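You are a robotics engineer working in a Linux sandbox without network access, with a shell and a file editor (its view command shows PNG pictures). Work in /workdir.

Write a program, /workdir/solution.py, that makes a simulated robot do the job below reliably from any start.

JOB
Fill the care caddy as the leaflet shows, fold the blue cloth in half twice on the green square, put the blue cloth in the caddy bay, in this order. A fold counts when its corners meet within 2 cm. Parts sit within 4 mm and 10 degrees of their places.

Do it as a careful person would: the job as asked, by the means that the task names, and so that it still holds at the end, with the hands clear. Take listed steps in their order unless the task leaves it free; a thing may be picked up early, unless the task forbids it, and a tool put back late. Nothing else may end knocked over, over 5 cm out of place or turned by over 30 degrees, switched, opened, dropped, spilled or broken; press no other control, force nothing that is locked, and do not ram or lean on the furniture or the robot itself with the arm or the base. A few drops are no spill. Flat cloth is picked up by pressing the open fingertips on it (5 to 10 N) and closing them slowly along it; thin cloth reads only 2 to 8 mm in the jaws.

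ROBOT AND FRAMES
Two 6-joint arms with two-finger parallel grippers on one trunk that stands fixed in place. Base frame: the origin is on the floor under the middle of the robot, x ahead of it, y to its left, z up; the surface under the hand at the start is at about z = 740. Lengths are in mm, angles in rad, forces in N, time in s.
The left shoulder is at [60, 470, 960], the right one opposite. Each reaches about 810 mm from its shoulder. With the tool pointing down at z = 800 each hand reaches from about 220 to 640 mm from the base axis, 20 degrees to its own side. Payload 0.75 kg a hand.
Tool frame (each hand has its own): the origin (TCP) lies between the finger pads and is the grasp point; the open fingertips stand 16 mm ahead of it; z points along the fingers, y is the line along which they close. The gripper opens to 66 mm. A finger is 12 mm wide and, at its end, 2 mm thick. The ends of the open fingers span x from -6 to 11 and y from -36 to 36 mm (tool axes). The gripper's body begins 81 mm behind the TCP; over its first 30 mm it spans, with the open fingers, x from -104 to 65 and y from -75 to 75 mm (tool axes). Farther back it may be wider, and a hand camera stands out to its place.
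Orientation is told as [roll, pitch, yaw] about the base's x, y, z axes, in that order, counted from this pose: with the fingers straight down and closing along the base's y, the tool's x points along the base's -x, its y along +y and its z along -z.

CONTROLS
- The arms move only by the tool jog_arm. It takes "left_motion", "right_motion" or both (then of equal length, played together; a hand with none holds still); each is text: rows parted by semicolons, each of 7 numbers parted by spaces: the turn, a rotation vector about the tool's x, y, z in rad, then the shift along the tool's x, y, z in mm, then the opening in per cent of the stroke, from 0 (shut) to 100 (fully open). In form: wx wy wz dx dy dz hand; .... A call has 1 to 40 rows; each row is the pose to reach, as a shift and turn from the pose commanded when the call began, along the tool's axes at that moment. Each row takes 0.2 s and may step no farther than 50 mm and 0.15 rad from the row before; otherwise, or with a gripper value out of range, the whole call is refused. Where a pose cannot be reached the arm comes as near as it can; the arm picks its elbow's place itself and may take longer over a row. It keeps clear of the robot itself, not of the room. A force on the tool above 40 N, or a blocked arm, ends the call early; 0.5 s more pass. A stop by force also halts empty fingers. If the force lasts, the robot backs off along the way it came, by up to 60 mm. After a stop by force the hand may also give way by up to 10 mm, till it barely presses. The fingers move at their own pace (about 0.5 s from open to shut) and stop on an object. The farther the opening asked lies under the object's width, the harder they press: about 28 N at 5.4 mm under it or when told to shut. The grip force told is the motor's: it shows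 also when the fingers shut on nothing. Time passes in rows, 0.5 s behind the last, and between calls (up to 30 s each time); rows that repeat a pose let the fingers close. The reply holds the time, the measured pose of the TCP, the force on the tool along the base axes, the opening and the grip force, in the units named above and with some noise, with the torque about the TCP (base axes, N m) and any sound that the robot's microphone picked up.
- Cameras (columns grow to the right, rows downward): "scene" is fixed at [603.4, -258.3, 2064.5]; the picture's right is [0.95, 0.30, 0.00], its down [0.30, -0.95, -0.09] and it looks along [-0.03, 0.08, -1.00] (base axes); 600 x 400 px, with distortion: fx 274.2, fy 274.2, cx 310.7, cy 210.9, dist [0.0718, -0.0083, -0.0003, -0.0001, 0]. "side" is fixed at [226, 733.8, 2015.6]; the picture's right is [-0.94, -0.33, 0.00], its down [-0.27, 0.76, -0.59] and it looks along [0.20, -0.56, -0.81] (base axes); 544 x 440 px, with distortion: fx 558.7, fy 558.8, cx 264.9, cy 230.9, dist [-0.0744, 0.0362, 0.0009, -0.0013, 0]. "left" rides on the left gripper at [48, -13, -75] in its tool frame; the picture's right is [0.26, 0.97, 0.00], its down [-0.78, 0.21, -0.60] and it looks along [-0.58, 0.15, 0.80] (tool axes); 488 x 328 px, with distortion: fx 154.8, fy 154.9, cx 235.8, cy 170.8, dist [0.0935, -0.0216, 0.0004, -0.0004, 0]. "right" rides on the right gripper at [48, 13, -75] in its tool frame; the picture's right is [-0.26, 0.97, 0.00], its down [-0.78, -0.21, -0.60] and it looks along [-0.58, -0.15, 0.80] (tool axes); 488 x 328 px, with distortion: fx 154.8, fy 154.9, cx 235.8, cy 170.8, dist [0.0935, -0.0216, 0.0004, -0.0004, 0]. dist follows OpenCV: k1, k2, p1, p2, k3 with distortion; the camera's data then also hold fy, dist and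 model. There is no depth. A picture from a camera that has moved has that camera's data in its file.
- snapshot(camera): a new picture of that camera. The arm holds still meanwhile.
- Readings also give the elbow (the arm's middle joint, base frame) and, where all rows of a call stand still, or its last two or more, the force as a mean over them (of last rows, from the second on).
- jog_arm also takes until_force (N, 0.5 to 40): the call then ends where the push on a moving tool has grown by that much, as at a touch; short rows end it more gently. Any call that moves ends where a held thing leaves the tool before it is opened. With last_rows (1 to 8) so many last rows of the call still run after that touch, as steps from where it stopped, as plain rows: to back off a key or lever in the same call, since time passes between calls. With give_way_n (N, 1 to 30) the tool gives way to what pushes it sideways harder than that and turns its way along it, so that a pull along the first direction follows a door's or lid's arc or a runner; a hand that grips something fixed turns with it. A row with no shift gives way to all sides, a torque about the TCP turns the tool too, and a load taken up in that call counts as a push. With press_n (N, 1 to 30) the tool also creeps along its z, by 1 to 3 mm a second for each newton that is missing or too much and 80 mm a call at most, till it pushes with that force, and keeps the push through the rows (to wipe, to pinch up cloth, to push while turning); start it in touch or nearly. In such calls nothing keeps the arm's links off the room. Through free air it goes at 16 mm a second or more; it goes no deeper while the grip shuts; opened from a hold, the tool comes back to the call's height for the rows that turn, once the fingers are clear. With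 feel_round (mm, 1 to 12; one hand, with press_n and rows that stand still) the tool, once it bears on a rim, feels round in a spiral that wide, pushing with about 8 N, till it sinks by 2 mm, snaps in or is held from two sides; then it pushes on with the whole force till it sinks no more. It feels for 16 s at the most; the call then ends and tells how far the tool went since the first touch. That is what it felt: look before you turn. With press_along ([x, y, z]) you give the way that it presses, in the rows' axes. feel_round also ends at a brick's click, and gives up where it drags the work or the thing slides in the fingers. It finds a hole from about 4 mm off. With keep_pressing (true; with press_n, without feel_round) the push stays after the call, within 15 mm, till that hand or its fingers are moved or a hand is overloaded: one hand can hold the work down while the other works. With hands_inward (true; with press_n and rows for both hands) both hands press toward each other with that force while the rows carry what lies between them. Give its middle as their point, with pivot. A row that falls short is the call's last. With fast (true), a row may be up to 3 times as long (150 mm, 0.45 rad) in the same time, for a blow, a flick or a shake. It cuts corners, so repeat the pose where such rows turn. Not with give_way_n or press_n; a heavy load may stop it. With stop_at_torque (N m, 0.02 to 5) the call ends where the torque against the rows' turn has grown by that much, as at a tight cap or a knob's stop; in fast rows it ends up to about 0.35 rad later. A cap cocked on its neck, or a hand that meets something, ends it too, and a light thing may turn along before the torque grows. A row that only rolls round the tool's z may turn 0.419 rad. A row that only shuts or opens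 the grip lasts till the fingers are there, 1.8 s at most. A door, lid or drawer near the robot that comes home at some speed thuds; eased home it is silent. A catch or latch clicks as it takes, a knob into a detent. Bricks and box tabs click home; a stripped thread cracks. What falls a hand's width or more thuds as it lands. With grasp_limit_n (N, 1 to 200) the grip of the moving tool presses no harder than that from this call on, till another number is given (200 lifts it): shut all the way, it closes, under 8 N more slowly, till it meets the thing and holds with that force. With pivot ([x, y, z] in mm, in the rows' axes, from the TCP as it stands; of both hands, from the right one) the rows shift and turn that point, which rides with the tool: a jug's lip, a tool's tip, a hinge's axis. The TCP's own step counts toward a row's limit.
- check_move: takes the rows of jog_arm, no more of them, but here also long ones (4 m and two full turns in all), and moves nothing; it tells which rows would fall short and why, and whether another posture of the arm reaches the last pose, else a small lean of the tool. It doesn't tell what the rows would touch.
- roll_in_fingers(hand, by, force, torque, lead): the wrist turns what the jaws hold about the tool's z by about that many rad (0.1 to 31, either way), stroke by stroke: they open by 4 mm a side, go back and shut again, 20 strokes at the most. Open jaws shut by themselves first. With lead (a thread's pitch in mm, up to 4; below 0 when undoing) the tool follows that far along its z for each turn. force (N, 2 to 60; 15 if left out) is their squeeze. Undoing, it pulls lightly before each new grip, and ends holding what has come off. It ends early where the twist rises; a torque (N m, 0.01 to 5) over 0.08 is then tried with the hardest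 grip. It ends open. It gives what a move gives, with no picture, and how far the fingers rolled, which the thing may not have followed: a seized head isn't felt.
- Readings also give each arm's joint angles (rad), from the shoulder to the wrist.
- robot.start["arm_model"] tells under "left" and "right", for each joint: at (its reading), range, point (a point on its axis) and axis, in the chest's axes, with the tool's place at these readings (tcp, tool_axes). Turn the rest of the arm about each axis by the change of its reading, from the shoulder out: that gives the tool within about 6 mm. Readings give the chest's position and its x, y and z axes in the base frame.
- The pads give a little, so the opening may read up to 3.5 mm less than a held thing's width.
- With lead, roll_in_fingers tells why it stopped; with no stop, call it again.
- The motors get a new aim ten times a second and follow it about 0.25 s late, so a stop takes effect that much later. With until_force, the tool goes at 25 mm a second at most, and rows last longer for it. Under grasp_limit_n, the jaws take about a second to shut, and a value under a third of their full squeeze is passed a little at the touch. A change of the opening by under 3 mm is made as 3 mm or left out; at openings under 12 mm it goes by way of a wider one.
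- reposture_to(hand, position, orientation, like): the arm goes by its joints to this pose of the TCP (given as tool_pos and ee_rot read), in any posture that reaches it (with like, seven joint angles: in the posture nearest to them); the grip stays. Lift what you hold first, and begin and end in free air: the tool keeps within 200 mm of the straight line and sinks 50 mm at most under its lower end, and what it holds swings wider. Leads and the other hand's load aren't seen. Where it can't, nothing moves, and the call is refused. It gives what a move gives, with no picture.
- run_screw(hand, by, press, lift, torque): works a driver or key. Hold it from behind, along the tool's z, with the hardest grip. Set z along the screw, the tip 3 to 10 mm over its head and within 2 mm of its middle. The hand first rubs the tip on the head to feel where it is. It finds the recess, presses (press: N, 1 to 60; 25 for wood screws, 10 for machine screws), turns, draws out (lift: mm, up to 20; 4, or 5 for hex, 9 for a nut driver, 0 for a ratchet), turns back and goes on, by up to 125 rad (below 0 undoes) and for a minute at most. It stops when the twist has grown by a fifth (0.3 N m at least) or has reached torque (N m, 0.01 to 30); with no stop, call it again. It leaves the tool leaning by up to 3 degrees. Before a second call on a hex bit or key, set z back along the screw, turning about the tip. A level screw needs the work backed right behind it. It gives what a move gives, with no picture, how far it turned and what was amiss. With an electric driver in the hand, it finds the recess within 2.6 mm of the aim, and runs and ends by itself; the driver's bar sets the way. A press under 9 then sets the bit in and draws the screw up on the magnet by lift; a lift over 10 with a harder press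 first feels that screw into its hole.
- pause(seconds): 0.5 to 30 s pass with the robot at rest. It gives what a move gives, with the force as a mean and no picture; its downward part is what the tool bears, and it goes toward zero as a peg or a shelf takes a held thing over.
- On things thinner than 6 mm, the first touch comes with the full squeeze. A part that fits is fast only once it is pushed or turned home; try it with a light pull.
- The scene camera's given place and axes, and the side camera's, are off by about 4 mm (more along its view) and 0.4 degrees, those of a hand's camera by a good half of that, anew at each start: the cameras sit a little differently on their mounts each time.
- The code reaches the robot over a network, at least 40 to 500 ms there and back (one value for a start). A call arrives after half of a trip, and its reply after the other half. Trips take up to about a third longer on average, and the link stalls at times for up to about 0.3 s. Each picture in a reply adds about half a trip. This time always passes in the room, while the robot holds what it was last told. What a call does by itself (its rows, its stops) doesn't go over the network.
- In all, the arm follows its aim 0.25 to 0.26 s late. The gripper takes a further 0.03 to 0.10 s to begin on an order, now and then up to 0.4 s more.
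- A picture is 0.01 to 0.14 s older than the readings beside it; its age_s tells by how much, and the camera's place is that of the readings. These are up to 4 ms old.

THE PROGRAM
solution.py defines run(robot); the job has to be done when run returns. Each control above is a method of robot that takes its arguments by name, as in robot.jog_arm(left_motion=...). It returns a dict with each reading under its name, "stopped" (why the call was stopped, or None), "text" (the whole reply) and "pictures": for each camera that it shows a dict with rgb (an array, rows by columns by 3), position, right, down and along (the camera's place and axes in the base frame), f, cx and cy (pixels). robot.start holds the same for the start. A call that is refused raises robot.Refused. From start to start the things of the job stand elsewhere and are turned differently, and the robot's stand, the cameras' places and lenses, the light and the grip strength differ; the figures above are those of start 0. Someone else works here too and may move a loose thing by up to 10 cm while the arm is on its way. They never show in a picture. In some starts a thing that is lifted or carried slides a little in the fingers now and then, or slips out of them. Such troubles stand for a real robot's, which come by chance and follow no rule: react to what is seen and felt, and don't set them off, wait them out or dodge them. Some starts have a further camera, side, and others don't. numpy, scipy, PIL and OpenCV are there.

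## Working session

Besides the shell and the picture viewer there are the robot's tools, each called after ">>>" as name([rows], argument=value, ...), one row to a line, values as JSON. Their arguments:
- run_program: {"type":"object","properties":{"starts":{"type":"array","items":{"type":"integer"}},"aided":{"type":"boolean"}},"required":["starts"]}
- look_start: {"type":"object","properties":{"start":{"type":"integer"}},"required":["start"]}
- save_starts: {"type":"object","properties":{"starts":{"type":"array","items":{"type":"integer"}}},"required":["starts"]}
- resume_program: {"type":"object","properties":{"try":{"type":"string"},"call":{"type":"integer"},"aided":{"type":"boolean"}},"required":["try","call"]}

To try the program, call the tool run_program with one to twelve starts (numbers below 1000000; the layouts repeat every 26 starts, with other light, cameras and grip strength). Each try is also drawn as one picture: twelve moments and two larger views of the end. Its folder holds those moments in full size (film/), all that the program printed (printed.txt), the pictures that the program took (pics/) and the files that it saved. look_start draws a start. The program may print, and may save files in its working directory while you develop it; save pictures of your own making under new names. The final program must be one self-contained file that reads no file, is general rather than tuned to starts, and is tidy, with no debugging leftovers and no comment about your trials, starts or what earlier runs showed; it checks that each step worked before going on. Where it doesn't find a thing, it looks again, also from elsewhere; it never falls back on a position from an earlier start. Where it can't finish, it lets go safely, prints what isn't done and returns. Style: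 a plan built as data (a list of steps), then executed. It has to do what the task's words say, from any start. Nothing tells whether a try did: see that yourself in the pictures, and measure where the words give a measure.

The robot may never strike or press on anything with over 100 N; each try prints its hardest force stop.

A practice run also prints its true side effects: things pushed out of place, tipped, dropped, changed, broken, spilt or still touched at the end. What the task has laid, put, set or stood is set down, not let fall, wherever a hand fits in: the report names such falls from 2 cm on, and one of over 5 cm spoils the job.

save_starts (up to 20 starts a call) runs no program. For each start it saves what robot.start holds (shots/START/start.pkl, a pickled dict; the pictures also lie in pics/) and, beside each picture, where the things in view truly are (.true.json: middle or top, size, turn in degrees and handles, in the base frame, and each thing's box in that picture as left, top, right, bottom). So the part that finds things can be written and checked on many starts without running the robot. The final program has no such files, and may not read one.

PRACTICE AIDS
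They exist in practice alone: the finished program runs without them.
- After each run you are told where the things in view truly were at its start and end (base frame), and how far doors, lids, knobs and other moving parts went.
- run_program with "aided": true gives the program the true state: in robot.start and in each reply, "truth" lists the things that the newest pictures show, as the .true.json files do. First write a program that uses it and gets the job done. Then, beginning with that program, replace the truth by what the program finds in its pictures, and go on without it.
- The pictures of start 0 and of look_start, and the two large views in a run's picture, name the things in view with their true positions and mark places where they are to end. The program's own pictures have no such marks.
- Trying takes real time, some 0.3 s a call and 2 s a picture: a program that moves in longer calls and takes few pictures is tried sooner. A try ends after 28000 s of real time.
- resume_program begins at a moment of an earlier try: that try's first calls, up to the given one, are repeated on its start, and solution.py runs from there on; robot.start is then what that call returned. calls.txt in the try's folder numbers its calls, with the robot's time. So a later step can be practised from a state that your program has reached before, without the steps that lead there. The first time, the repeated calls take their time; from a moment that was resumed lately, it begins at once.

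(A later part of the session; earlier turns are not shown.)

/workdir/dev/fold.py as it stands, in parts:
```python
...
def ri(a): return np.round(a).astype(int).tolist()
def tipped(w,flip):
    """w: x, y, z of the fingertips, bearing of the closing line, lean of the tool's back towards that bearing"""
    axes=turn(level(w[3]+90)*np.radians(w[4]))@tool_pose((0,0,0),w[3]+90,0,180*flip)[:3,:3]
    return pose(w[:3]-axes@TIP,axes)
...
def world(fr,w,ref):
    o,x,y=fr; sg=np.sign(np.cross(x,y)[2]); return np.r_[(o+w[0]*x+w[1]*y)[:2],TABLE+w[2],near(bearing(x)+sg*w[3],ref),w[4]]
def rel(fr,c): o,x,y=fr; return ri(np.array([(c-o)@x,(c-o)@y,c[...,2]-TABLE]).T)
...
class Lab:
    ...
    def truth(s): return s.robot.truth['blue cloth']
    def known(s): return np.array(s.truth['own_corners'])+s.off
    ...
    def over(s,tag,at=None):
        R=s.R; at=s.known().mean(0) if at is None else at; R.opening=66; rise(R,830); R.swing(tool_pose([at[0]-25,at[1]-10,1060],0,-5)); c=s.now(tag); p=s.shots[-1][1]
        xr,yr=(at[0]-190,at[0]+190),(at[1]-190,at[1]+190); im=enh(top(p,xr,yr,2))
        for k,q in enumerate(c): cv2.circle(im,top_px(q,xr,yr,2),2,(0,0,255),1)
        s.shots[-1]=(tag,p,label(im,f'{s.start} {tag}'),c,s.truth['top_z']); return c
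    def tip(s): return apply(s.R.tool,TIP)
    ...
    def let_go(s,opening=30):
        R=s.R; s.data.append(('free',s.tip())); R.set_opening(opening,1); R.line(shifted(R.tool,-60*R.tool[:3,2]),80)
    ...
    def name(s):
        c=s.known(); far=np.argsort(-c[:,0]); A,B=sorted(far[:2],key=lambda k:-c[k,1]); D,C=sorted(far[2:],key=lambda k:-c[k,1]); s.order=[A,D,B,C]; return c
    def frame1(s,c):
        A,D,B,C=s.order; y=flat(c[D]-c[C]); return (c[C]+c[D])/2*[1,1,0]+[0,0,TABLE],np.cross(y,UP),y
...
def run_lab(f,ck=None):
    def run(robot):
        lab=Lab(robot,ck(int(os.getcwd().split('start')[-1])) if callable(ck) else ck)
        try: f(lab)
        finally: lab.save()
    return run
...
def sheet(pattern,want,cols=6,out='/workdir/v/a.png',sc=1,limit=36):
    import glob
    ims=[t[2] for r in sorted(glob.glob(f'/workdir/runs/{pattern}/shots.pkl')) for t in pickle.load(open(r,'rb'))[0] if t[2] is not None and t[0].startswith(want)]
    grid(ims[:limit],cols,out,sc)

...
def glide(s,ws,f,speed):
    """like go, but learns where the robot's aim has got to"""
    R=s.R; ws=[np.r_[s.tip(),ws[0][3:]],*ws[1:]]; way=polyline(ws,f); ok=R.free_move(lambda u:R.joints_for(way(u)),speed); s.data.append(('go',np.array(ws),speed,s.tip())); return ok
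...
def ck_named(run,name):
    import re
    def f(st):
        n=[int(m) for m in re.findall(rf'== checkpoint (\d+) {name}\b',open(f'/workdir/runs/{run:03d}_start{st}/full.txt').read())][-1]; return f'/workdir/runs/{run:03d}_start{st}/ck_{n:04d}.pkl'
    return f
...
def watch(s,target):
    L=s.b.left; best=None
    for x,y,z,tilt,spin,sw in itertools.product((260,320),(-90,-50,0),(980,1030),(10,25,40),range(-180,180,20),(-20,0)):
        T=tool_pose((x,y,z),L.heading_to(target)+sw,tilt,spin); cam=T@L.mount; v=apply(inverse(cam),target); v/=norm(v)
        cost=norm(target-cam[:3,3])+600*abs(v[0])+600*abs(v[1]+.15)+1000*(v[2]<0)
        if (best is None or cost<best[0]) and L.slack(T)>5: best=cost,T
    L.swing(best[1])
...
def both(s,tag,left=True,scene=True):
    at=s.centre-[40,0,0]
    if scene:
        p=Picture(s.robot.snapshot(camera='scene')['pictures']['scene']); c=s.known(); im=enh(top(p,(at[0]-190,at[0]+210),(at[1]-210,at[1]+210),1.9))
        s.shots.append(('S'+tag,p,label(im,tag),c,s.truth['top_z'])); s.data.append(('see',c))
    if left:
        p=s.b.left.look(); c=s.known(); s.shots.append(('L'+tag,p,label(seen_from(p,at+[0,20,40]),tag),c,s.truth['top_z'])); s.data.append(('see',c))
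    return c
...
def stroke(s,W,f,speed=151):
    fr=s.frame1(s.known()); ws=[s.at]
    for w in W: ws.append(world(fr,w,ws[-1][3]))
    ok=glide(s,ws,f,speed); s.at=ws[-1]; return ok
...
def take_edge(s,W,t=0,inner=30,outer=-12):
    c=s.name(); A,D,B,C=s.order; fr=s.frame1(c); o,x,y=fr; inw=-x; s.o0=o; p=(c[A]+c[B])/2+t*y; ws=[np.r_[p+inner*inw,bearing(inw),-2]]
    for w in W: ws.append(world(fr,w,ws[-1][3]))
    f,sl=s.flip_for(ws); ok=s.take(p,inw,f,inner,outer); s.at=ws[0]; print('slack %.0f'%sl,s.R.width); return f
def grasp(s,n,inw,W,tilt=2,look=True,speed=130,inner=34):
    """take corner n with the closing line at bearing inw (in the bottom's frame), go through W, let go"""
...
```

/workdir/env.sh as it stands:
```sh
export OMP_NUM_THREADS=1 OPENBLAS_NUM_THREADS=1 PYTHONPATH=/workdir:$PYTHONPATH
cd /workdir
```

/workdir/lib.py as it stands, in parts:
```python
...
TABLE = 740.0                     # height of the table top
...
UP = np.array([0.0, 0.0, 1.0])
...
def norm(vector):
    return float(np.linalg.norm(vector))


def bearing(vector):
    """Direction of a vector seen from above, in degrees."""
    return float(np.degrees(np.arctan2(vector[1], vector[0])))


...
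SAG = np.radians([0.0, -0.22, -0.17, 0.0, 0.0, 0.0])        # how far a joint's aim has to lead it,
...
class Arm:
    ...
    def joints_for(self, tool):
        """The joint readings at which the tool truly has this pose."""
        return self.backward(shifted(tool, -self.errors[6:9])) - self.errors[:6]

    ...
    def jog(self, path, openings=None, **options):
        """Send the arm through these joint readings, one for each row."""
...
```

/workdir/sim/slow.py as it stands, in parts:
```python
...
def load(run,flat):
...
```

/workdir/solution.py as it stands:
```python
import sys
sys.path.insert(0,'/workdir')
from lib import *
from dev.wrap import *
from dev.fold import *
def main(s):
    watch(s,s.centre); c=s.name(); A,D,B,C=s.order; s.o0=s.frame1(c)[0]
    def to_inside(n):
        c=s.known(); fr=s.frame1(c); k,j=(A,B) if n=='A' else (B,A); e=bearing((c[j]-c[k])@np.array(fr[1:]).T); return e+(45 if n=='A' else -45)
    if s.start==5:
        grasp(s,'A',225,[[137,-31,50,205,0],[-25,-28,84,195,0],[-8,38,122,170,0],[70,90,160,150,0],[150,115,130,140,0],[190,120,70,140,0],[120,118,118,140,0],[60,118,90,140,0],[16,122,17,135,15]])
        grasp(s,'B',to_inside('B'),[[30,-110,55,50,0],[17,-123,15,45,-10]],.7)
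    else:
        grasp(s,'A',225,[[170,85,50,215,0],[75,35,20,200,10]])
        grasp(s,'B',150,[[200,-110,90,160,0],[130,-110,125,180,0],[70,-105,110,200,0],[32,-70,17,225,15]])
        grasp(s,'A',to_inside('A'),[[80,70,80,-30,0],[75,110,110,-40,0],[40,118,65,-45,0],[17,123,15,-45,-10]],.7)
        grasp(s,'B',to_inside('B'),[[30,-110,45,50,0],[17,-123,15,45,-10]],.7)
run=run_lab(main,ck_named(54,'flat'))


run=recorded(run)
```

```bash
cd /workdir; cat src/20_arm.py; cat build.py; cat dev/view.py
```

```text
# ---------------------------------------------------------------- arms

UPPER_ARM, FOREARM, HAND = 305.85, 300.0, 199.7
UPPER_ARM_RISE = 1.3748           # elevation of the upper arm at joint reading zero
STROKE = 66.0                     # opening of the gripper
JOINTS = [0, 1, 3, 4, 5, 6]       # the robot lists a seventh joint that does not move
SAG = np.radians([0.0, -0.22, -0.17, 0.0, 0.0, 0.0])        # how far a joint's aim has to lead it,
FRICTION = np.radians([0.17, 0.55, 0.3, 0.3, 0.2, 0.28])    # for its load and in the way it moves
AGILITY = np.radians([0.3, 0.07, 0.14, 0.8, 0.8, 0.8])      # how much of a fine correction each joint takes on
MAX_ROWS = 40


class Arm:
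    """One arm: its kinematics, the errors of its readings, and its motions in true coordinates."""

    def __init__(self, robot, name):
        self.robot, self.name = robot, name
        self.sign = 1 if name == "right" else -1
        model = robot.start["arm_model"][name]
        self.shoulder = np.round(robot.start["chest position"], -1) + model["point"][1]
        self.limits = np.array(model["range"])[JOINTS]
        self.errors = np.zeros(15)      # joint offsets, shift of the base, shift and turn of the camera
        self.opening, self.snapped = STROKE, False
        self.drag = 4.0                 # what friction alone reads as an upward force while the tool sinks
        self.white = white_of(robot.start["pictures"][name]["rgb"])
        self.take_readings(robot.start)
        self.command, self.doubt = self.reading, 0.2
        self.mount = self.told_mount = inverse(self.reading) @ camera_pose(robot.start["pictures"][name])

    def take_readings(self, reply):
        axes = Rotation.from_euler("xyz", reply[f"{self.name}_ee_rot"]).as_matrix() @ FINGERS_DOWN
        self.reading = pose(reply[f"{self.name}_tool_pos"], axes)
        self.joints = np.array(reply[f"{self.name}_joint angles"])[JOINTS]
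        self.width = reply[f"{self.name}_gripper_width"]
        self.force = np.array(reply[f"{self.name}_contact_force"])
        self.reply = reply

    def forward(self, joints):
        """The pose of the tool of a faultless arm at these joint angles."""
        sign = self.sign
        axes = turn([0, 0, sign * joints[0]])
        wrist = self.shoulder + axes @ turn([0, joints[1] - UPPER_ARM_RISE, 0])[:, 0] * UPPER_ARM
        axes = axes @ turn([0, joints[1] + joints[2] - np.pi / 2, 0])
        wrist = wrist + axes[:, 0] * FOREARM
        axes = axes @ turn([sign * joints[3], 0, 0]) @ turn([0, joints[4] + np.pi / 2, 0])
        axes = axes @ turn([0, 0, sign * joints[5]])
        return pose(wrist + axes[:, 2] * HAND, axes)

    def backward(self, tool):
        """The joint angles of a faultless arm for this pose, stretched out if it is too far."""
        wrist = tool[:3, 3] - HAND * tool[:3, 2] - self.shoulder
        heading = np.arctan2(wrist[1], wrist[0])
        span = np.clip(norm(wrist), 60, UPPER_ARM + FOREARM - 1)
        rise = np.arctan2(wrist[2], np.hypot(wrist[0], wrist[1]))
        upper = rise + np.arccos((UPPER_ARM ** 2 + span ** 2 - FOREARM ** 2) / (2 * UPPER_ARM * span))
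        fore = rise - np.arccos((FOREARM ** 2 + span ** 2 - UPPER_ARM ** 2) / (2 * FOREARM * span))
        axes = turn([0, 0, heading]) @ turn([0, -fore, 0])
        along, side, above = axes.T @ tool[:3, 2]
        roll, pitch = np.arctan2(side, -above), np.arccos(np.clip(along, -1, 1))
        rest = (axes @ turn([roll, 0, 0]) @ turn([0, pitch + np.pi / 2, 0])).T @ tool[:3, 0]
        shoulder = UPPER_ARM_RISE - upper
        return np.array([self.sign * heading, shoulder, np.pi / 2 - shoulder - fore,
                         self.sign * roll, pitch, self.sign * np.arctan2(rest[1], rest[0])])

    def true_pose(self, joints, errors=None):
        errors = self.errors if errors is None else errors
        return shifted(self.forward(joints + errors[:6]), errors[6:9])

    def corrected(self, reading, joints, errors=None):
        """Where the tool truly is when it is read at this pose."""
        return self.true_pose(joints, errors) @ inverse(self.forward(joints)) @ reading

    def true_mount(self, errors=None):
        errors = self.errors if errors is None else errors
        return pose(self.mount[:3, 3] + errors[9:12], turn(errors[12:15]) @ self.mount[:3, :3])

    def joints_for(self, tool):
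        """The joint readings at which the tool truly has this pose."""
        return self.backward(shifted(tool, -self.errors[6:9])) - self.errors[:6]

    @property
    def tool(self):
        return self.corrected(self.reading, self.joints)

    def heading_to(self, point):
        return bearing(np.asarray(point)[:2] - self.shoulder[:2])

    def slack(self, tool):
        """How far this pose is inside the arm's comfortable range (mm, or as much at the joints)."""
        joints = self.joints_for(tool)
        span = norm(tool[:3, 3] - HAND * tool[:3, 2] - self.shoulder - self.errors[6:9])
        room = min(np.min(joints - self.limits[:, 0]), np.min(self.limits[:, 1] - joints)) - 0.1
        wrist = min(joints[4] - 0.3, 2.2 - abs(joints[3]))
        return min(592 - span, 150 * min(room, wrist))

    def jog(self, path, openings=None, **options):
        """Send the arm through these joint readings, one for each row."""
        openings = [self.opening] * len(path) if openings is None else list(openings)
        for first in range(0, len(path), MAX_ROWS):
            rows, back = [], inverse(self.command)
            for joints, opening in zip(path[first:first + MAX_ROWS], openings[first:]):
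                goal = self.forward(joints)
                step = back @ goal
                rows.append(" ".join(f"{v:.4f}" for v in
                                     (*turn_vector(step), *step[:3, 3], 100 * opening / STROKE)))
            self.take_readings(self.robot.jog_arm(**{f"{self.name}_motion": ";".join(rows)}, **options))
            self.opening = opening
            self.snapped |= any(sound in self.reply["text"] for sound in ("snap", "click"))
            # Rows count from the robot's own aim, which it moves untold when it halts or presses.
            halted = self.reply["stopped"] or "out of reach" in self.reply["text"]
            self.command = self.reading if halted else goal
            if "press_n" in options and not halted:
                sunk = self.reading[2, 3] - 1.8 * options["press_n"] - goal[2, 3]
                along = goal[:3, :3] @ options.get("press_along", UP)
                self.command = shifted(goal, along * sunk / along[2])
            self.doubt = 1.0 if halted or "press_n" in options else self.doubt
            if halted:
                return False
        return True

    def aim(self):
        return self.backward(self.command)

    def free_move(self, way, speed):
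        """A move through free air; how far it ends from its goal tells where the robot's aim has got to."""
        arrived = self.follow(way, speed)
        if arrived:
            miss = self.reading @ inverse(self.forward(way(1)))
            self.command = blend(self.command, miss @ self.command, self.doubt)
            self.doubt = max(self.doubt / (1 + self.doubt), 0.2)
        return arrived

    def follow(self, way, speed, keep_lead=False, **options):
        """Move along way(0..1), which gives joint readings, easing in and out."""
        shares = np.linspace(0, 1, 41)
        samples = [self.forward(way(s)) for s in shares]
        times = np.cumsum([0] + [max(norm(b[:3, 3] - a[:3, 3]) / min(speed * 0.2, 44),
                                     norm(turn_vector(b @ inverse(a))) / 0.125, 1e-6)
                                 for a, b in zip(samples, samples[1:])])
        count = int(np.ceil(times[-1])) + 3
        pace = np.minimum(np.minimum(np.arange(1, count + 1), np.arange(count, 0, -1)) / 2.5, 1)
        first_lead, path = self.aim() - way(0), []
        for row, s in enumerate(np.interp(np.cumsum(pace) / pace.sum(), times / times[-1], shares)):
            moving = np.clip((way(s) - way(max(s - 0.1, 0))) / np.radians(0.1), -1, 1)
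            taken_up = 0 if keep_lead else min((row + 1) / 4, 1)
            path.append(way(s) + (1 - taken_up) * first_lead + taken_up * (SAG + moving * FRICTION))
        return self.jog(path, **options)

    def arc(self, first, last):
        """The shortest way of the joints between two poses, lifted where it would dip under its ends."""
        start, goal, heights = self.joints_for(first), self.joints_for(last), (first[2, 3], last[2, 3])

        def way(s):
            between = self.true_pose(start + s * (goal - start))
            return self.joints_for(shifted(between, UP * max(np.interp(s, (0, 1), heights) - between[2, 3], 0)))
        return way

    def swing(self, tool, speed=220):
        return self.free_move(self.arc(self.tool, tool), speed)

    def lift(self, height, speed=150):
        """Go straight up to a height."""
        tool = self.tool
        return self.free_move(lambda s: self.joints_for(shifted(tool, s * (height - tool[2, 3]) * UP)), speed)

    def trace(self, way, speed=150, **options):
        """Move the tool through the poses way(0..1), beginning where it is."""
        return self.follow(lambda s: self.joints_for(way(s)), speed, **options)

    def line(self, tool, speed=150, **options):
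        start = self.tool
        return self.trace(lambda s: blend(start, tool, s), speed, **options)

    def creep(self, shift, speed=30, **options):
        """Go on by a short straight step with the joints loaded as they are."""
        return self.line(shifted(self.tool, shift), speed, keep_lead=True, **options)

    def miss(self, tool, point, allowed, at=None):
        """How far the tool is from a pose: a point of it seen from above, and its axes, in shares of what is allowed."""
        at = self.tool if at is None else at
        across, lean = allowed
        return np.r_[(apply(tool, point) - apply(at, point))[:2] / across,
                     np.degrees(turn_vector(tool @ inverse(at))) / [lean, lean, 2.0]]

    def steer(self, tool, point, allowed, sink=0.0):
        """One step against the miss, and down by sink; the wrist, which sticks least, does the most."""
        here = self.true_pose(self.joints)
        slopes = np.array([self.miss(tool, point, allowed, here) -
                           self.miss(tool, point, allowed, self.true_pose(self.joints + 1e-3 * step))
                           for step in np.diag(AGILITY)]).T / 1e-3
        change = AGILITY * (slopes.T @ np.linalg.solve(slopes @ slopes.T + 0.1 * np.eye(5), self.miss(tool, point, allowed)))
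        change *= 0.85 * min(1, np.radians(3) / np.abs(change).max())
        if sink:
            there = self.true_pose(self.joints + change)
            change = self.joints_for(shifted(there, (apply(here, point) - apply(there, point) - sink)[2] * UP)) - self.joints
        way = np.sign(change) * (np.abs(change) > np.radians(0.06))
        lead = self.aim() - self.joints
        return self.jog([self.aim() + change + way * np.clip(0.6 * FRICTION - way * (lead - SAG), 0, 1.5 * FRICTION)])

    def settle(self, tool, point, allowed, tries=6):
        """Work off what friction leaves of the miss; allowed holds mm across and degrees of lean."""
        for _ in range(tries):
            miss = self.miss(tool, point, allowed)
            if max(norm(miss[:2]), norm(miss[2:4]), abs(miss[4])) < 1:
                return True
            self.steer(tool, point, allowed)
        return False

    def lower(self, tool, point, allowed, push=4.0, step=4.0):
        """Steer down to a pose in short steps, until it is reached, something snaps or it takes more than push (N)."""
        def gap():
            return (apply(self.tool, point) - apply(tool, point))[2]

        for _ in range(int(gap() / step + push / 2) + 6):
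            before = gap()
            if before < 1.0 or self.snapped or not self.steer(tool, point, allowed, min(before, step)):
                return
            print("      step gap %.1f drag %.1f" % (gap(), self.drag), (apply(self.tool, point) - apply(tool, point))[:2], self.force)
            if before - gap() > 0.6 * step:
                self.drag += 0.25 * np.clip(self.force[2] - self.drag, -2, 2)
            elif self.force[2] > self.drag + push:
                return

    def set_opening(self, opening, rows=1, **options):
        openings = np.linspace(self.opening, opening, rows + 1)[1:]
        return self.jog([self.aim()] * rows, openings, **options)

    def look(self):
        return Picture(self.robot.snapshot(camera=self.name)["pictures"][self.name], self)


"""build.py [exp.py]: write lib.py (all of src); solution.py is the clean program, or a dev runner if an experiment is given."""
import sys,glob
src=''.join(open(f).read() for f in sorted(glob.glob('/workdir/src/*.py'))).rstrip()+'\n'
open('/workdir/lib.py','w').write(src)
if len(sys.argv)>1:
    src="import sys\nsys.path.insert(0,'/workdir')\nfrom lib import *\nfrom dev.wrap import *\n"+open(sys.argv[1]).read()+'\n\nrun=recorded(run)\n'
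open('/workdir/solution.py','w').write(src)
from lib import *
def bgr(p,gain=200,gam=.8): return (p.rgb[...,::-1].clip(0,9)**gam*gain).clip(0,255).astype(np.uint8).copy()
def grid(ims,cols,out='/workdir/v/a.png',sc=1):
    ims=[cv2.resize(i,None,fx=sc,fy=sc,interpolation=cv2.INTER_AREA if sc<1 else cv2.INTER_CUBIC) for i in ims]
    H=max(i.shape[0] for i in ims);W=max(i.shape[1] for i in ims)
    ims=[cv2.copyMakeBorder(i,0,H-i.shape[0]+2,0,W-i.shape[1]+2,0) for i in ims]
    while len(ims)%cols: ims.append(ims[0]*0)
    cv2.imwrite(out,np.vstack([np.hstack(ims[i:i+cols]) for i in range(0,len(ims),cols)]))
def label(im,t,at=(3,12)): cv2.putText(im,str(t),at,0,.42,(0,0,0),3); cv2.putText(im,str(t),at,0,.42,(0,255,255),1); return im
def top(p,xr,yr,res=1.5,z=TABLE,gain=200):
    """view from above: x up, y to the left"""
    x,y=np.meshgrid(np.arange(xr[1],xr[0],-res),np.arange(yr[1],yr[0],-res),indexing='ij')
    uv=p.pixels(np.stack([x,y,x*0+z],-1)); im=p.sample(p.rgb,uv)*(0.3+0.7*p.shows(uv))[...,None]
    return (im[...,::-1].clip(0,9)**.8*gain).clip(0,255).astype(np.uint8).copy()
def top_px(P,xr,yr,res=1.5): return (int(round((yr[1]-P[1])/res)),int(round((xr[1]-P[0])/res)))
def overlay(p,part,F,half=40,sc=3,edges=True):
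    u,v=p.pixels(apply(F,UP*min(part.height,60)/2)).round(); im=cv2.resize(cv2.getRectSubPix(bgr(p),(2*half+1,2*half+1),(float(u),float(v))),None,fx=sc,fy=sc,interpolation=cv2.INTER_CUBIC)
    if edges:
        e=part.edges(apply(inverse(F),p.eye)).moved(F); h=p.find_edges(e,1.5); at=p.pixels(e.points); ok=h.found&(abs(np.sum((at-h.pixels)*h.across,1))<1)
        for q,o in zip((at-[u,v]+half+.5)*sc-.5,ok): cv2.circle(im,tuple(q.round().astype(int).tolist()),1,(255,0,0) if o else (0,0,255),-1)
    return im
def from_truth(cal,truth,p): return apply(cal.caddy@inverse(flat_pose(*truth['care caddy']['centre'][:2],0,DECK)),p)
```

View /workdir/v/a.png

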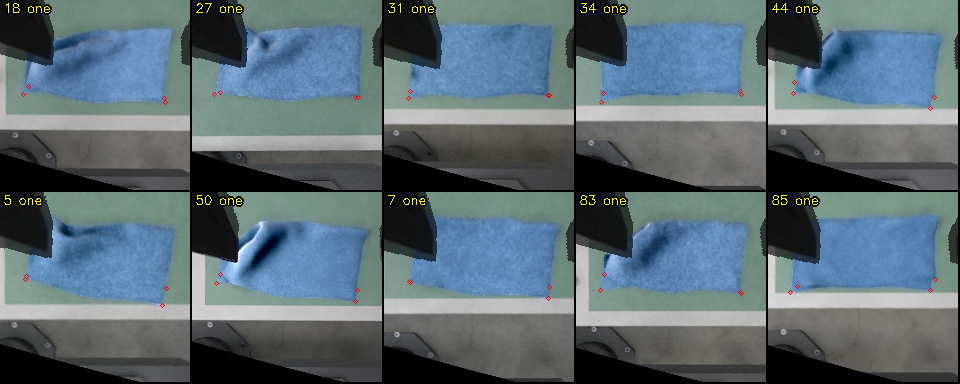

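```bash
cd /workdir; . ./env.sh; cat > t.py <<'E'
from lib import *
from dev.fold import *
import glob
for r in sorted(glob.glob('runs/054_*/shots.pkl'))+sorted(glob.glob('runs/048_*/shots.pkl'))+sorted(glob.glob('runs/04[5-7]_*/shots.pkl')):
    sh,data=pickle.load(open(r,'rb')); fl=[d[1] for d in data if d[0]=='flat']
    if not fl: continue
    c=fl[0]; far=np.argsort(-c[:,0]); A,B=sorted(far[:2],key=lambda k:-c[k,1]); D,C=sorted(far[2:],key=lambda k:-c[k,1])
    one=[t for t in sh if t[0]=='one']
    if not one: continue
    t=one[0]; e=t[3]; print(r[5:-10],'A',A,'B',B,'top',t[4]-TABLE,'gaps',ri((e[A]-e[D])[:2]),ri((e[B]-e[C])[:2]),'drift',ri((e[D]-c[D])[:2]),ri((e[C]-c[C])[:2]), 'edge %.0f'%norm(c[A]-c[B]))
E
python t.py; cat dev/wrap.py
```

```text
054_start18 A 3 B 2 top 36.0 gaps [15, -9] [-9, -2] drift [8, 22] [-6, 22] edge 281
054_start27 A 3 B 2 top 22.0 gaps [5, -11] [0, -7] drift [6, 28] [-7, 26] edge 280
054_start31 A 3 B 2 top 18.0 gaps [14, -3] [1, 1] drift [-27, 3] [-15, 3] edge 281
054_start34 A 3 B 2 top 17.0 gaps [18, -4] [6, 3] drift [-20, 15] [0, 15] edge 282
054_start44 A 3 B 2 top 37.0 gaps [22, -2] [-21, 9] drift [0, 20] [-12, 20] edge 281
054_start5 A 3 B 2 top 33.0 gaps [5, -2] [-34, 7] drift [12, 20] [-4, 20] edge 281
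054_start50 A 3 B 2 top 41.0 gaps [19, -8] [-22, 4] drift [8, 28] [-6, 29] edge 281
054_start7 A 3 B 2 top 18.0 gaps [-3, -1] [-23, 3] drift [10, 7] [1, 8] edge 281
054_start83 A 3 B 2 top 39.0 gaps [32, -8] [2, 2] drift [-12, 28] [-4, 27] edge 280
054_start85 A 3 B 2 top 21.0 gaps [13, -14] [22, -9] drift [-29, 27] [-16, 25] edge 281
048_start1 A 3 B 2 top 41.0 gaps [28, 0] [-30, 10] drift [5, 19] [-1, 17] edge 281
048_start18 A 3 B 2 top 17.0 gaps [-20, -22] [-4, -15] drift [19, 15] [1, 16] edge 281
048_start24 A 3 B 2 top 19.0 gaps [10, -2] [-8, 5] drift [-2, 14] [7, 14] edge 282
048_start27 A 3 B 2 top 45.0 gaps [17, 1] [-35, 11] drift [12, 23] [-3, 18] edge 282
048_start31 A 3 B 2 top 27.0 gaps [2, -11] [-4, -7] drift [5, 31] [-10, 31] edge 281
048_start44 A 3 B 2 top 38.0 gaps [22, 1] [-27, 12] drift [3, 12] [-3, 12] edge 281
048_start5 A 3 B 2 top 35.0 gaps [19, 0] [-27, 13] drift [9, 15] [-6, 15] edge 281
048_start7 A 3 B 2 top 34.0 gaps [28, -24] [43, 6] drift [-2, 29] [-9, 29] edge 281
048_start8 A 3 B 2 top 26.0 gaps [0, -18] [-3, -15] drift [7, 25] [-10, 27] edge 281
import pickle, time, sys, traceback, glob, os
import numpy as np
np.set_printoptions(linewidth=200,suppress=True,precision=1)
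class Rec:
    def __init__(s,robot): s._r=robot; s.start=robot.start; s.Refused=robot.Refused; s.log=[]; s.base=0; s.truth={t['name']:t for t in robot.start.get('truth',[])}
    def __reduce__(s): return (dict,())
    def __getattr__(s,n):
        if n.startswith('_'): raise AttributeError(n)
        def call(**kw):
            r=getattr(s._r,n)(**kw); s.log.append((n,kw,r))
            for t in r.get('truth',[]) or []: s.truth[t['name']]=t
            extra=[l for l in r['text'].split('\n') if not l.startswith(('left_','right_','chest','clock','left joints','right joints','taken','stops so far'))]
            if extra or r['stopped']: print('   [%d]'%(s.base+len(s.log)),r['stopped'],extra)
            return r
        return call
    def checkpoint(s,state,name=''):
        import lib
        n=s.base+len(s.log); print(f'== checkpoint {n} {name}')
        pickle.dump((n,state,s.truth,s.log[-1][2].get('clock')),open(f'ck_{n:04d}.pkl','wb'))
    def restore(s,path):
        s.base,state,s.truth,_=pickle.load(open(path,'rb')); return state
class Tee:
    """Everything goes to full.txt; only lines that are not indented (or all, with VERBOSE) go to the console."""
    def __init__(s,out): s.out=out; s.f=open('full.txt','w'); s.buf=''
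    def write(s,t):
        s.f.write(t); s.f.flush(); s.buf+=t
        while '\n' in s.buf:
            l,s.buf=s.buf.split('\n',1)
            if VERBOSE[0] or not l.startswith((' ','==')) or l.startswith('  File'): s.out.write(l+'\n')
    def flush(s): s.out.flush()
VERBOSE=[False]
def recorded(f):
    def g(robot):
        r=Rec(robot); t=time.time(); out=sys.stdout; sys.stdout=Tee(out)
        try: f(r)
        except Exception: traceback.print_exc(file=sys.stdout)
        finally: pickle.dump((r.start,r.log),open('log.pkl','wb')); print('calls %d wall %.0f cpu %.0f'%(len(r.log),time.time()-t,time.process_time())); sys.stdout=out
    return g
```

```bash
cd /workdir; . ./env.sh; cat > exp/two1.py <<'E'
from dev.fold import *
def main(s):
    watch(s,s.centre); c=s.name(); A,D,B,C=s.order; s.o0=s.frame1(c)[0]
    def to_inside(n):
        c=s.known(); fr=s.frame1(c); k,j=(A,B) if n=='A' else (B,A); e=bearing((c[j]-c[k])@np.array(fr[1:]).T); return e+45
    if s.start==5:
        grasp(s,'A',225,[[225,116,85,205,0],[140,116,122,180,0],[58,116,88,155,0],[18,122,17,135,15]])
    else:
        grasp(s,'A',225,[[180,60,70,205,0],[100,40,100,190,0],[40,80,80,160,0],[18,122,17,135,15]])
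    grasp(s,'B',to_inside('B'),[[160,-65,70,205,0],[90,-105,95,215,0],[45,-118,70,225,0],[18,-122,17,225,15]])
    s.over('end')
run=run_lab(main,ck_named(54,'flat'))
E
python build.py exp/two1.py
```

```text
(no output)
```

>>> resume_program(try="054_start5", call=58, aided=true)

```text
start 5: the program ran to its end; ended at 224 s after 36 calls; force stops 0; side effects: none; picture: runs/071_start5/film.png
truly, at the start (base frame, mm): grease tub middle [310.0, 216.0, 764.0], turned 100.0 degrees; oil bottle middle [394.0, -87.0, 785.0], turned 147.0 degrees; red nozzle brush middle [308.0, -87.0, 793.0], turned -75.0 degrees; yellow nozzle brush middle [391.0, -194.0, 793.0], turned -64.0 degrees; purple nozzle brush middle [361.0, 33.0, 793.0], turned -57.0 degrees; grease tub lid middle [294.0, 75.0, 746.0], turned 90.0 degrees; oil bottle cap middle [338.0, -228.0, 749.0], turned 133.0 degrees; blue cloth middle [576.0, -182.0, 741.0], its own corners [[425.0, -46.0, 751.0], [438.0, -324.0, 741.0], [720.0, -314.0, 741.0], [704.0, -33.0, 743.0]], 100% lying open; green square top [577.0, -565.0, 740.0], turned 90.0 degrees; caddy bay top [512.0, 50.0, 744.0], turned 90.0 degrees; care caddy middle [512.0, 105.0, 750.0], turned -90.0 degrees
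truly, at the end (base frame, mm): grease tub middle [310.0, 216.0, 764.0], turned 100.0 degrees; oil bottle middle [394.0, -87.0, 785.0], turned 147.0 degrees; red nozzle brush middle [308.0, -87.0, 793.0], turned -75.0 degrees; yellow nozzle brush middle [391.0, -194.0, 793.0], turned -64.0 degrees; purple nozzle brush middle [361.0, 33.0, 793.0], turned -57.0 degrees; grease tub lid middle [294.0, 75.0, 746.0], turned 90.0 degrees; oil bottle cap middle [338.0, -228.0, 749.0], turned 133.0 degrees; blue cloth middle [367.0, -350.0, 750.0], its own corners [[229.0, -439.0, 740.0], [484.0, -367.0, 741.0], [458.0, -329.0, 759.0], [249.0, -395.0, 743.0]], 42% lying open; green square top [577.0, -565.0, 740.0], turned 90.0 degrees; caddy bay top [512.0, 50.0, 744.0], turned 90.0 degrees; care caddy middle [512.0, 105.0, 750.0], turned -90.0 degrees
truly, parts that move: white spares box right front ear turns from 90 (shut) to 0 (open) degrees: -0 at the start, -0 to -0 on the way, -0 at the end
A tip [40, 129, 143] A [36, 130, 0] B [84, -139, 2] E [148, 142, 1] F [158, -138, 7] bottom [-29, -14] 37 w276 32.0
B tip [59, -124, 142] A [37, 101, 3] B [44, -118, 19] E [142, 59, 1] F [111, -127, 20] bottom [42, 64] 106 w265 56.0
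calls 36 wall 116 cpu 1
```

>>> resume_program(try="054_start7", call=59, aided=true)

```text
start 7: the program ran to its end; ended at 215 s after 35 calls; force stops 0; side effects: none; picture: runs/072_start7/film.png
truly, at the start (base frame, mm): grease tub middle [356.0, 228.0, 764.0], turned 39.0 degrees; oil bottle middle [407.0, 60.0, 785.0], turned 23.0 degrees; red nozzle brush middle [392.0, -102.0, 793.0], turned -92.0 degrees; yellow nozzle brush middle [427.0, -226.0, 793.0], turned -94.0 degrees; purple nozzle brush middle [388.0, -36.0, 793.0], turned -79.0 degrees; grease tub lid middle [385.0, 130.0, 746.0], turned -162.0 degrees; oil bottle cap middle [409.0, -152.0, 749.0], turned 113.0 degrees; blue cloth middle [618.0, -195.0, 741.0], its own corners [[468.0, -53.0, 741.0], [476.0, -334.0, 741.0], [759.0, -332.0, 741.0], [752.0, -51.0, 743.0]], 100% lying open; green square top [627.0, -565.0, 740.0], turned 90.0 degrees; caddy bay top [562.0, 50.0, 744.0], turned 90.0 degrees; care caddy middle [562.0, 105.0, 750.0], turned -90.0 degrees
truly, at the end (base frame, mm): grease tub middle [356.0, 228.0, 764.0], turned 39.0 degrees; oil bottle middle [407.0, 60.0, 785.0], turned 23.0 degrees; red nozzle brush middle [392.0, -102.0, 793.0], turned -92.0 degrees; yellow nozzle brush middle [427.0, -226.0, 793.0], turned -94.0 degrees; purple nozzle brush middle [388.0, -36.0, 793.0], turned -79.0 degrees; grease tub lid middle [385.0, 130.0, 746.0], turned -162.0 degrees; oil bottle cap middle [409.0, -152.0, 749.0], turned 113.0 degrees; blue cloth middle [488.0, -476.0, 750.0], its own corners [[349.0, -408.0, 741.0], [547.0, -548.0, 741.0], [571.0, -516.0, 750.0], [377.0, -421.0, 743.0]], 37% lying open; green square top [627.0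, -565.0, 740.0], turned 90.0 degrees; caddy bay top [562.0, 50.0, 744.0], turned 90.0 degrees; care caddy middle [562.0, 105.0, 750.0], turned -90.0 degrees
A tip [23, 120, 144] A [20, 117, 3] B [138, -127, 3] E [142, 133, 1] F [141, -148, 3] bottom [-14, 16] 9 w281 27.0
B tip [13, -125, 138] A [6, 91, 3] B [40, -122, 10] E [123, 50, 1] F [49, -140, 5] bottom [98, -14] 55 w242 53.0
calls 35 wall 104 cpu 1
```

```bash
cd /workdir; . ./env.sh; grep -h "tip \[" runs/07[12]_*/full.txt; python -c "
from dev.fold import *
sheet('07[12]_*',('L','end'),6)"
```

```text
   0 tip [235, 101, 81] A [234, 104, 92] B [283, -141, 1] E [230, 113, 79] F [283, -141, 1] bottom [6, 6] 3 w281
   1 tip [179, 76, 125] A [182, 80, 137] B [275, -144, 19] E [178, 96, 109] F [275, -144, 19] bottom [-4, 0] 19 w282
   2 tip [102, 97, 92] A [105, 100, 106] B [99, -140, 3] E [157, 133, 6] F [181, -145, 19] bottom [-22, -6] 31 w282
   3 tip [52, 120, 29] A [54, 124, 43] B [84, -134, 2] E [144, 145, 4] F [158, -134, 8] bottom [-26, -15] 36 w273
A tip [40, 129, 143] A [36, 130, 0] B [84, -139, 2] E [148, 142, 1] F [158, -138, 7] bottom [-29, -14] 37 w276 32.0
   0 tip [8, -121, 72] A [36, 103, 0] B [8, -119, 72] E [144, 68, 1] F [49, -170, 64] bottom [16, 42] 83 w259
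   1 tip [-5, -116, 95] A [30, 87, 2] B [-6, -115, 95] E [127, 29, 1] F [14, -161, 92] bottom [21, 80] 111 w255
   2 tip [23, -113, 73] A [29, 92, 3] B [21, -113, 73] E [124, 29, 1] F [60, -137, 51] bottom [30, 90] 118 w261
   3 tip [67, -113, 18] A [36, 101, 3] B [65, -112, 17] E [142, 58, 1] F [102, -132, 25] bottom [42, 66] 107 w265
B tip [59, -124, 142] A [37, 101, 3] B [44, -118, 19] E [142, 59, 1] F [111, -127, 20] bottom [42, 64] 106 w265 56.0
   0 tip [180, 62, 65] A [184, 56, 79] B [284, -141, 1] E [166, 126, 21] F [284, -141, 1] bottom [7, 8] -1 w281
   1 tip [102, 39, 103] A [104, 33, 116] B [192, -162, 1] E [119, 133, 14] F [230, -142, 1] bottom [8, 8] -1 w281
   2 tip [56, 75, 83] A [53, 69, 96] B [150, -141, 3] E [130, 133, 17] F [171, -146, 13] bottom [-3, 9] 4 w282
   3 tip [39, 110, 21] A [31, 108, 34] B [138, -127, 3] E [142, 133, 1] F [141, -148, 3] bottom [-14, 16] 9 w281
A tip [23, 120, 144] A [20, 117, 3] B [138, -127, 3] E [142, 133, 1] F [141, -148, 3] bottom [-14, 16] 9 w281 27.0
   0 tip [68, -103, 71] A [14, 112, 3] B [68, -99, 72] E [137, 102, 1] F [81, -117, 47] bottom [40, 18] 34 w279
   1 tip [29, -96, 98] A [9, 98, 3] B [28, -91, 99] E [127, 64, 1] F [0, -128, 1] bottom [80, 14] 55 w257
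   2 tip [50, -99, 71] A [9, 97, 3] B [46, -95, 72] E [127, 64, 1] F [63, -114, 81] bottom [93, -7] 57 w253
   3 tip [19, -115, 19] A [4, 91, 3] B [15, -111, 20] E [116, 44, 14] F [32, -131, 28] bottom [100, -11] 56 w242
B tip [13, -125, 138] A [6, 91, 3] B [40, -122, 10] E [123, 50, 1] F [49, -140, 5] bottom [98, -14] 55 w242 53.0
```

View /workdir/v/a.png

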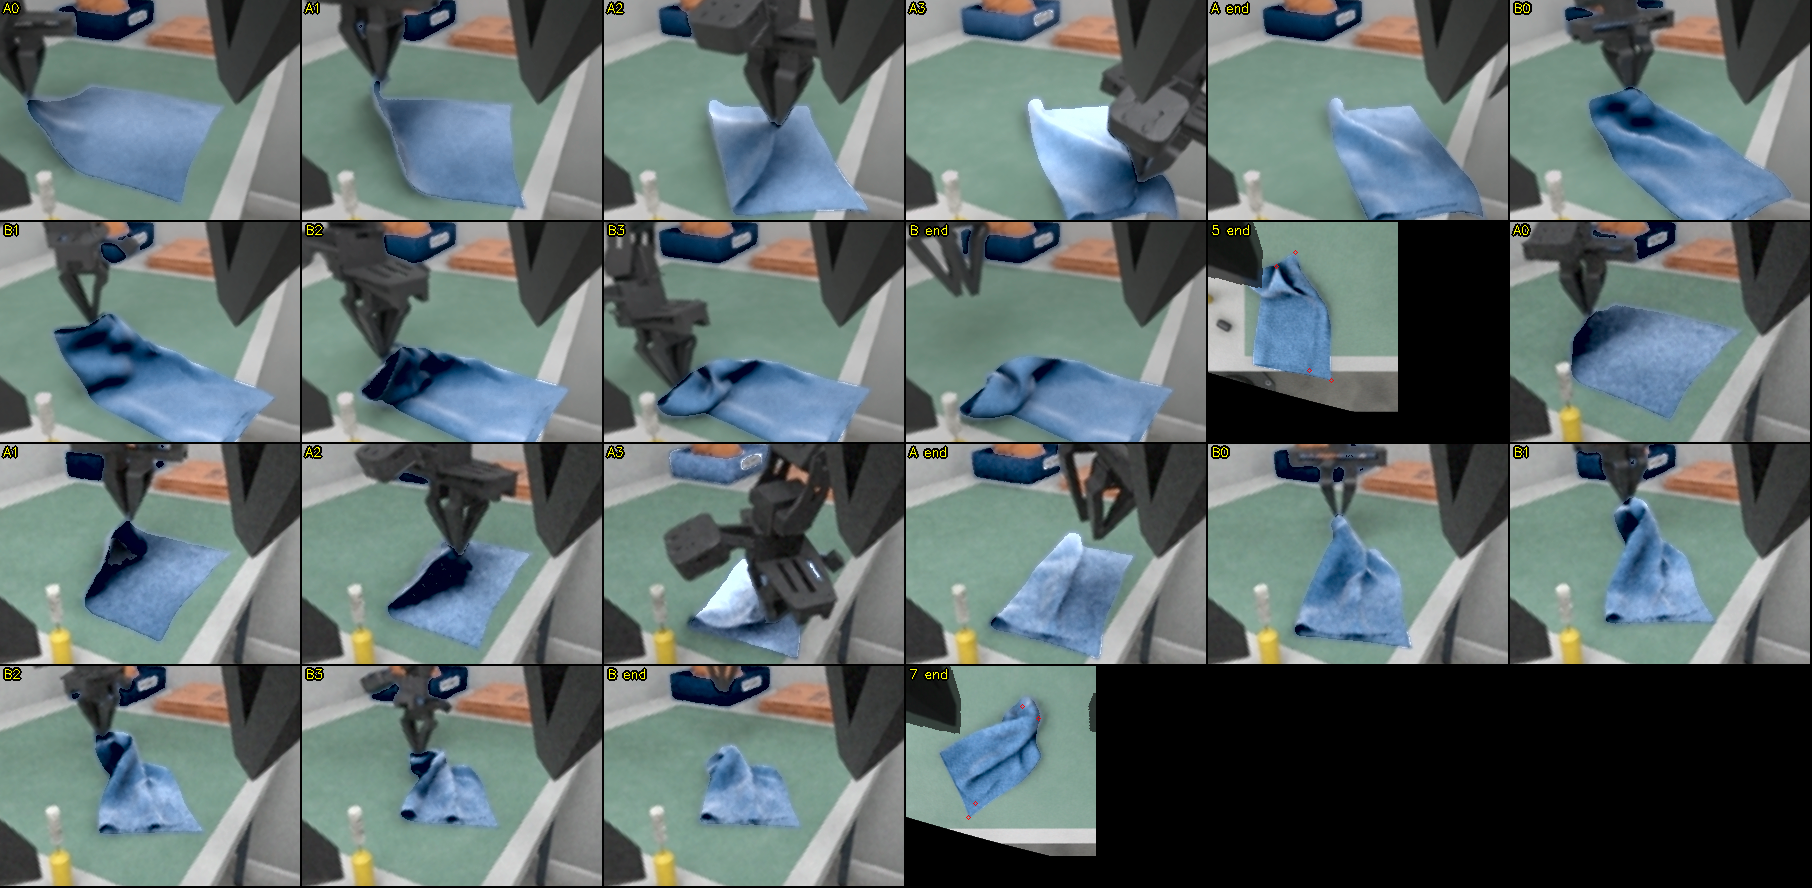

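```bash
cd /workdir; . ./env.sh; cat >> dev/fold.py <<'E'
def dash(s,W,f,fr=None):
    R=s.R; fr=fr or s.frame1(s.known()); ws=[s.at]
    for w in W: ws.append(world(fr,w,ws[-1][3]))
    ok=R.jog([R.joints_for(tipped(w,f))+SAG for w in ws[1:]],fast=True); s.at=ws[-1]; return ok
def short1(s):
    A,D,B,C=s.order; c=s.known(); fr=s.frame1(c); a,b=rel(fr,c[A]-c[D]+fr[0]+UP),rel(fr,c[B]-c[C]+fr[0]+UP)
    return 'tip %s A %s B %s drift %s %.0f top %.0f'%(rel(fr,s.tip()),a,b,ri(fr[0]-s.o0)[:2],bearing(fr[1]),s.truth['top_z']-TABLE)
def stroke_in(s,fr,W,f,speed=151):
    ws=[s.at]
    for w in W: ws.append(world(fr,w,ws[-1][3]))
    ok=glide(s,ws,f,speed); s.at=ws[-1]; return ok
E
cat > exp/fast1.py <<'E'
from dev.fold import *
def P(W): return [[*w,180,0] for w in W]
V=[([[225,0,75]],[[135,0,135],[25,0,50],[22,0,35]]),
   ([[225,0,75],[150,0,115]],[[30,0,55],[20,0,35]]),
   ([[245,0,25]],[[120,0,75],[5,0,50],[20,0,30]]),
   ([[252,0,15]],[[200,0,140],[60,0,150],[15,0,35]]),
   ([[225,0,75]],[[100,0,140],[-20,0,80],[22,0,35]]),
   ([[225,0,75],[150,0,115],[90,0,100],[20,0,35]],[])]
def main(s):
    watch(s,s.centre); f=take_edge(s,P([[140,0,120],[20,0,20]])); both(s,'held',scene=False); print(short1(s)); fr0=s.frame1(s.known())
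    for k,(slow,fast) in enumerate(V):
        stroke(s,P(slow),f,120)
        if fast: dash(s,P(fast),f)
        both(s,'V%d'%k,scene=False); print(k,short1(s))
        stroke_in(s,fr0,P([[60,0,100],[150,0,130],[240,0,80],[265,0,15]]),f,150); both(s,'undo',scene=False); print('   undo',short1(s))
    s.let_go()
run=run_lab(main,ck_named(54,'flat'))
E
python build.py exp/fast1.py
```

```text
(no output)
```

>>> resume_program(try="054_start7", call=59, aided=true)

```text
start 7: the program ran to its end; ended at 211 s after 37 calls; force stops 1, the hardest at 44 N; side effects: none; picture: runs/073_start7/film.png
truly, at the start (base frame, mm): grease tub middle [356.0, 228.0, 764.0], turned 39.0 degrees; oil bottle middle [407.0, 60.0, 785.0], turned 23.0 degrees; red nozzle brush middle [392.0, -102.0, 793.0], turned -92.0 degrees; yellow nozzle brush middle [427.0, -226.0, 793.0], turned -94.0 degrees; purple nozzle brush middle [388.0, -36.0, 793.0], turned -79.0 degrees; grease tub lid middle [385.0, 130.0, 746.0], turned -162.0 degrees; oil bottle cap middle [409.0, -152.0, 749.0], turned 113.0 degrees; blue cloth middle [618.0, -195.0, 741.0], its own corners [[468.0, -53.0, 741.0], [476.0, -334.0, 741.0], [759.0, -332.0, 741.0], [752.0, -51.0, 743.0]], 100% lying open; green square top [627.0, -565.0, 740.0], turned 90.0 degrees; caddy bay top [562.0, 50.0, 744.0], turned 90.0 degrees; care caddy middle [562.0, 105.0, 750.0], turned -90.0 degrees
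truly, at the end (base frame, mm): grease tub middle [356.0, 228.0, 764.0], turned 39.0 degrees; oil bottle middle [407.0, 60.0, 785.0], turned 23.0 degrees; red nozzle brush middle [392.0, -102.0, 793.0], turned -92.0 degrees; yellow nozzle brush middle [427.0, -226.0, 793.0], turned -94.0 degrees; purple nozzle brush middle [388.0, -36.0, 793.0], turned -79.0 degrees; grease tub lid middle [385.0, 130.0, 746.0], turned -162.0 degrees; oil bottle cap middle [409.0, -152.0, 749.0], turned 113.0 degrees; blue cloth middle [518.0, -466.0, 745.0], its own corners [[376.0, -323.0, 741.0], [387.0, -605.0, 741.0], [608.0, -492.0, 741.0], [610.0, -427.0, 742.0]], 83% lying open; green square top [627.0, -565.0, 740.0], turned 90.0 degrees; caddy bay top [562.0, 50.0, 744.0], turned 90.0 degrees; care caddy middle [562.0, 105.0, 750.0], turned -90.0 degrees
slack 24 2.5
tip [248, -4, 0] A [282, -13, 3] B [283, 4, 1] drift [11, 0] -1 top 18
0 tip [28, 0, 41] A [111, -122, 10] B [120, 118, 6] drift [12, -1] 1 top 58
1 tip [23, -2, 43] A [108, -126, 7] B [113, 117, 3] drift [26, 0] 0 top 60
2 tip [28, -2, 39] A [107, -127, 7] B [110, 119, 6] drift [24, 0] 2 top 56
3 tip [208, -7, 37] A [206, -123, 1] B [228, 99, 1] drift [24, 0] 3 top 54
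4 tip [24, 1, 36] A [65, -127, 5] B [72, 110, 3] drift [30, 1] 2 top 53
5 tip [22, 0, 36] A [103, -133, 10] B [102, 129, 5] drift [30, 0] 3 top 53
calls 37 wall 120 cpu 1
```

```bash
cd /workdir; . ./env.sh; grep -h "undo tip" runs/073_*/full.txt; python -c "
from dev.fold import *
sheet('073_*',('L','end'),5)"
```

```text
   undo tip [250, -5, 19] A [211, -119, 1] B [228, 91, 3] drift [27, 0] 0 top 37
   undo tip [249, -6, 16] A [211, -120, 1] B [213, 111, 1] drift [27, 0] 1 top 35
   undo tip [249, -8, 20] A [212, -120, 1] B [226, 102, 1] drift [28, 1] 1 top 37
   undo tip [252, -8, 11] A [213, -120, 1] B [219, 107, 1] drift [30, 0] 1 top 30
   undo tip [247, -10, 18] A [227, -116, 1] B [223, 107, 1] drift [30, 0] 1 top 35
   undo tip [245, -12, 16] A [230, -113, 2] B [226, 104, 1] drift [31, 0] 2 top 34
```

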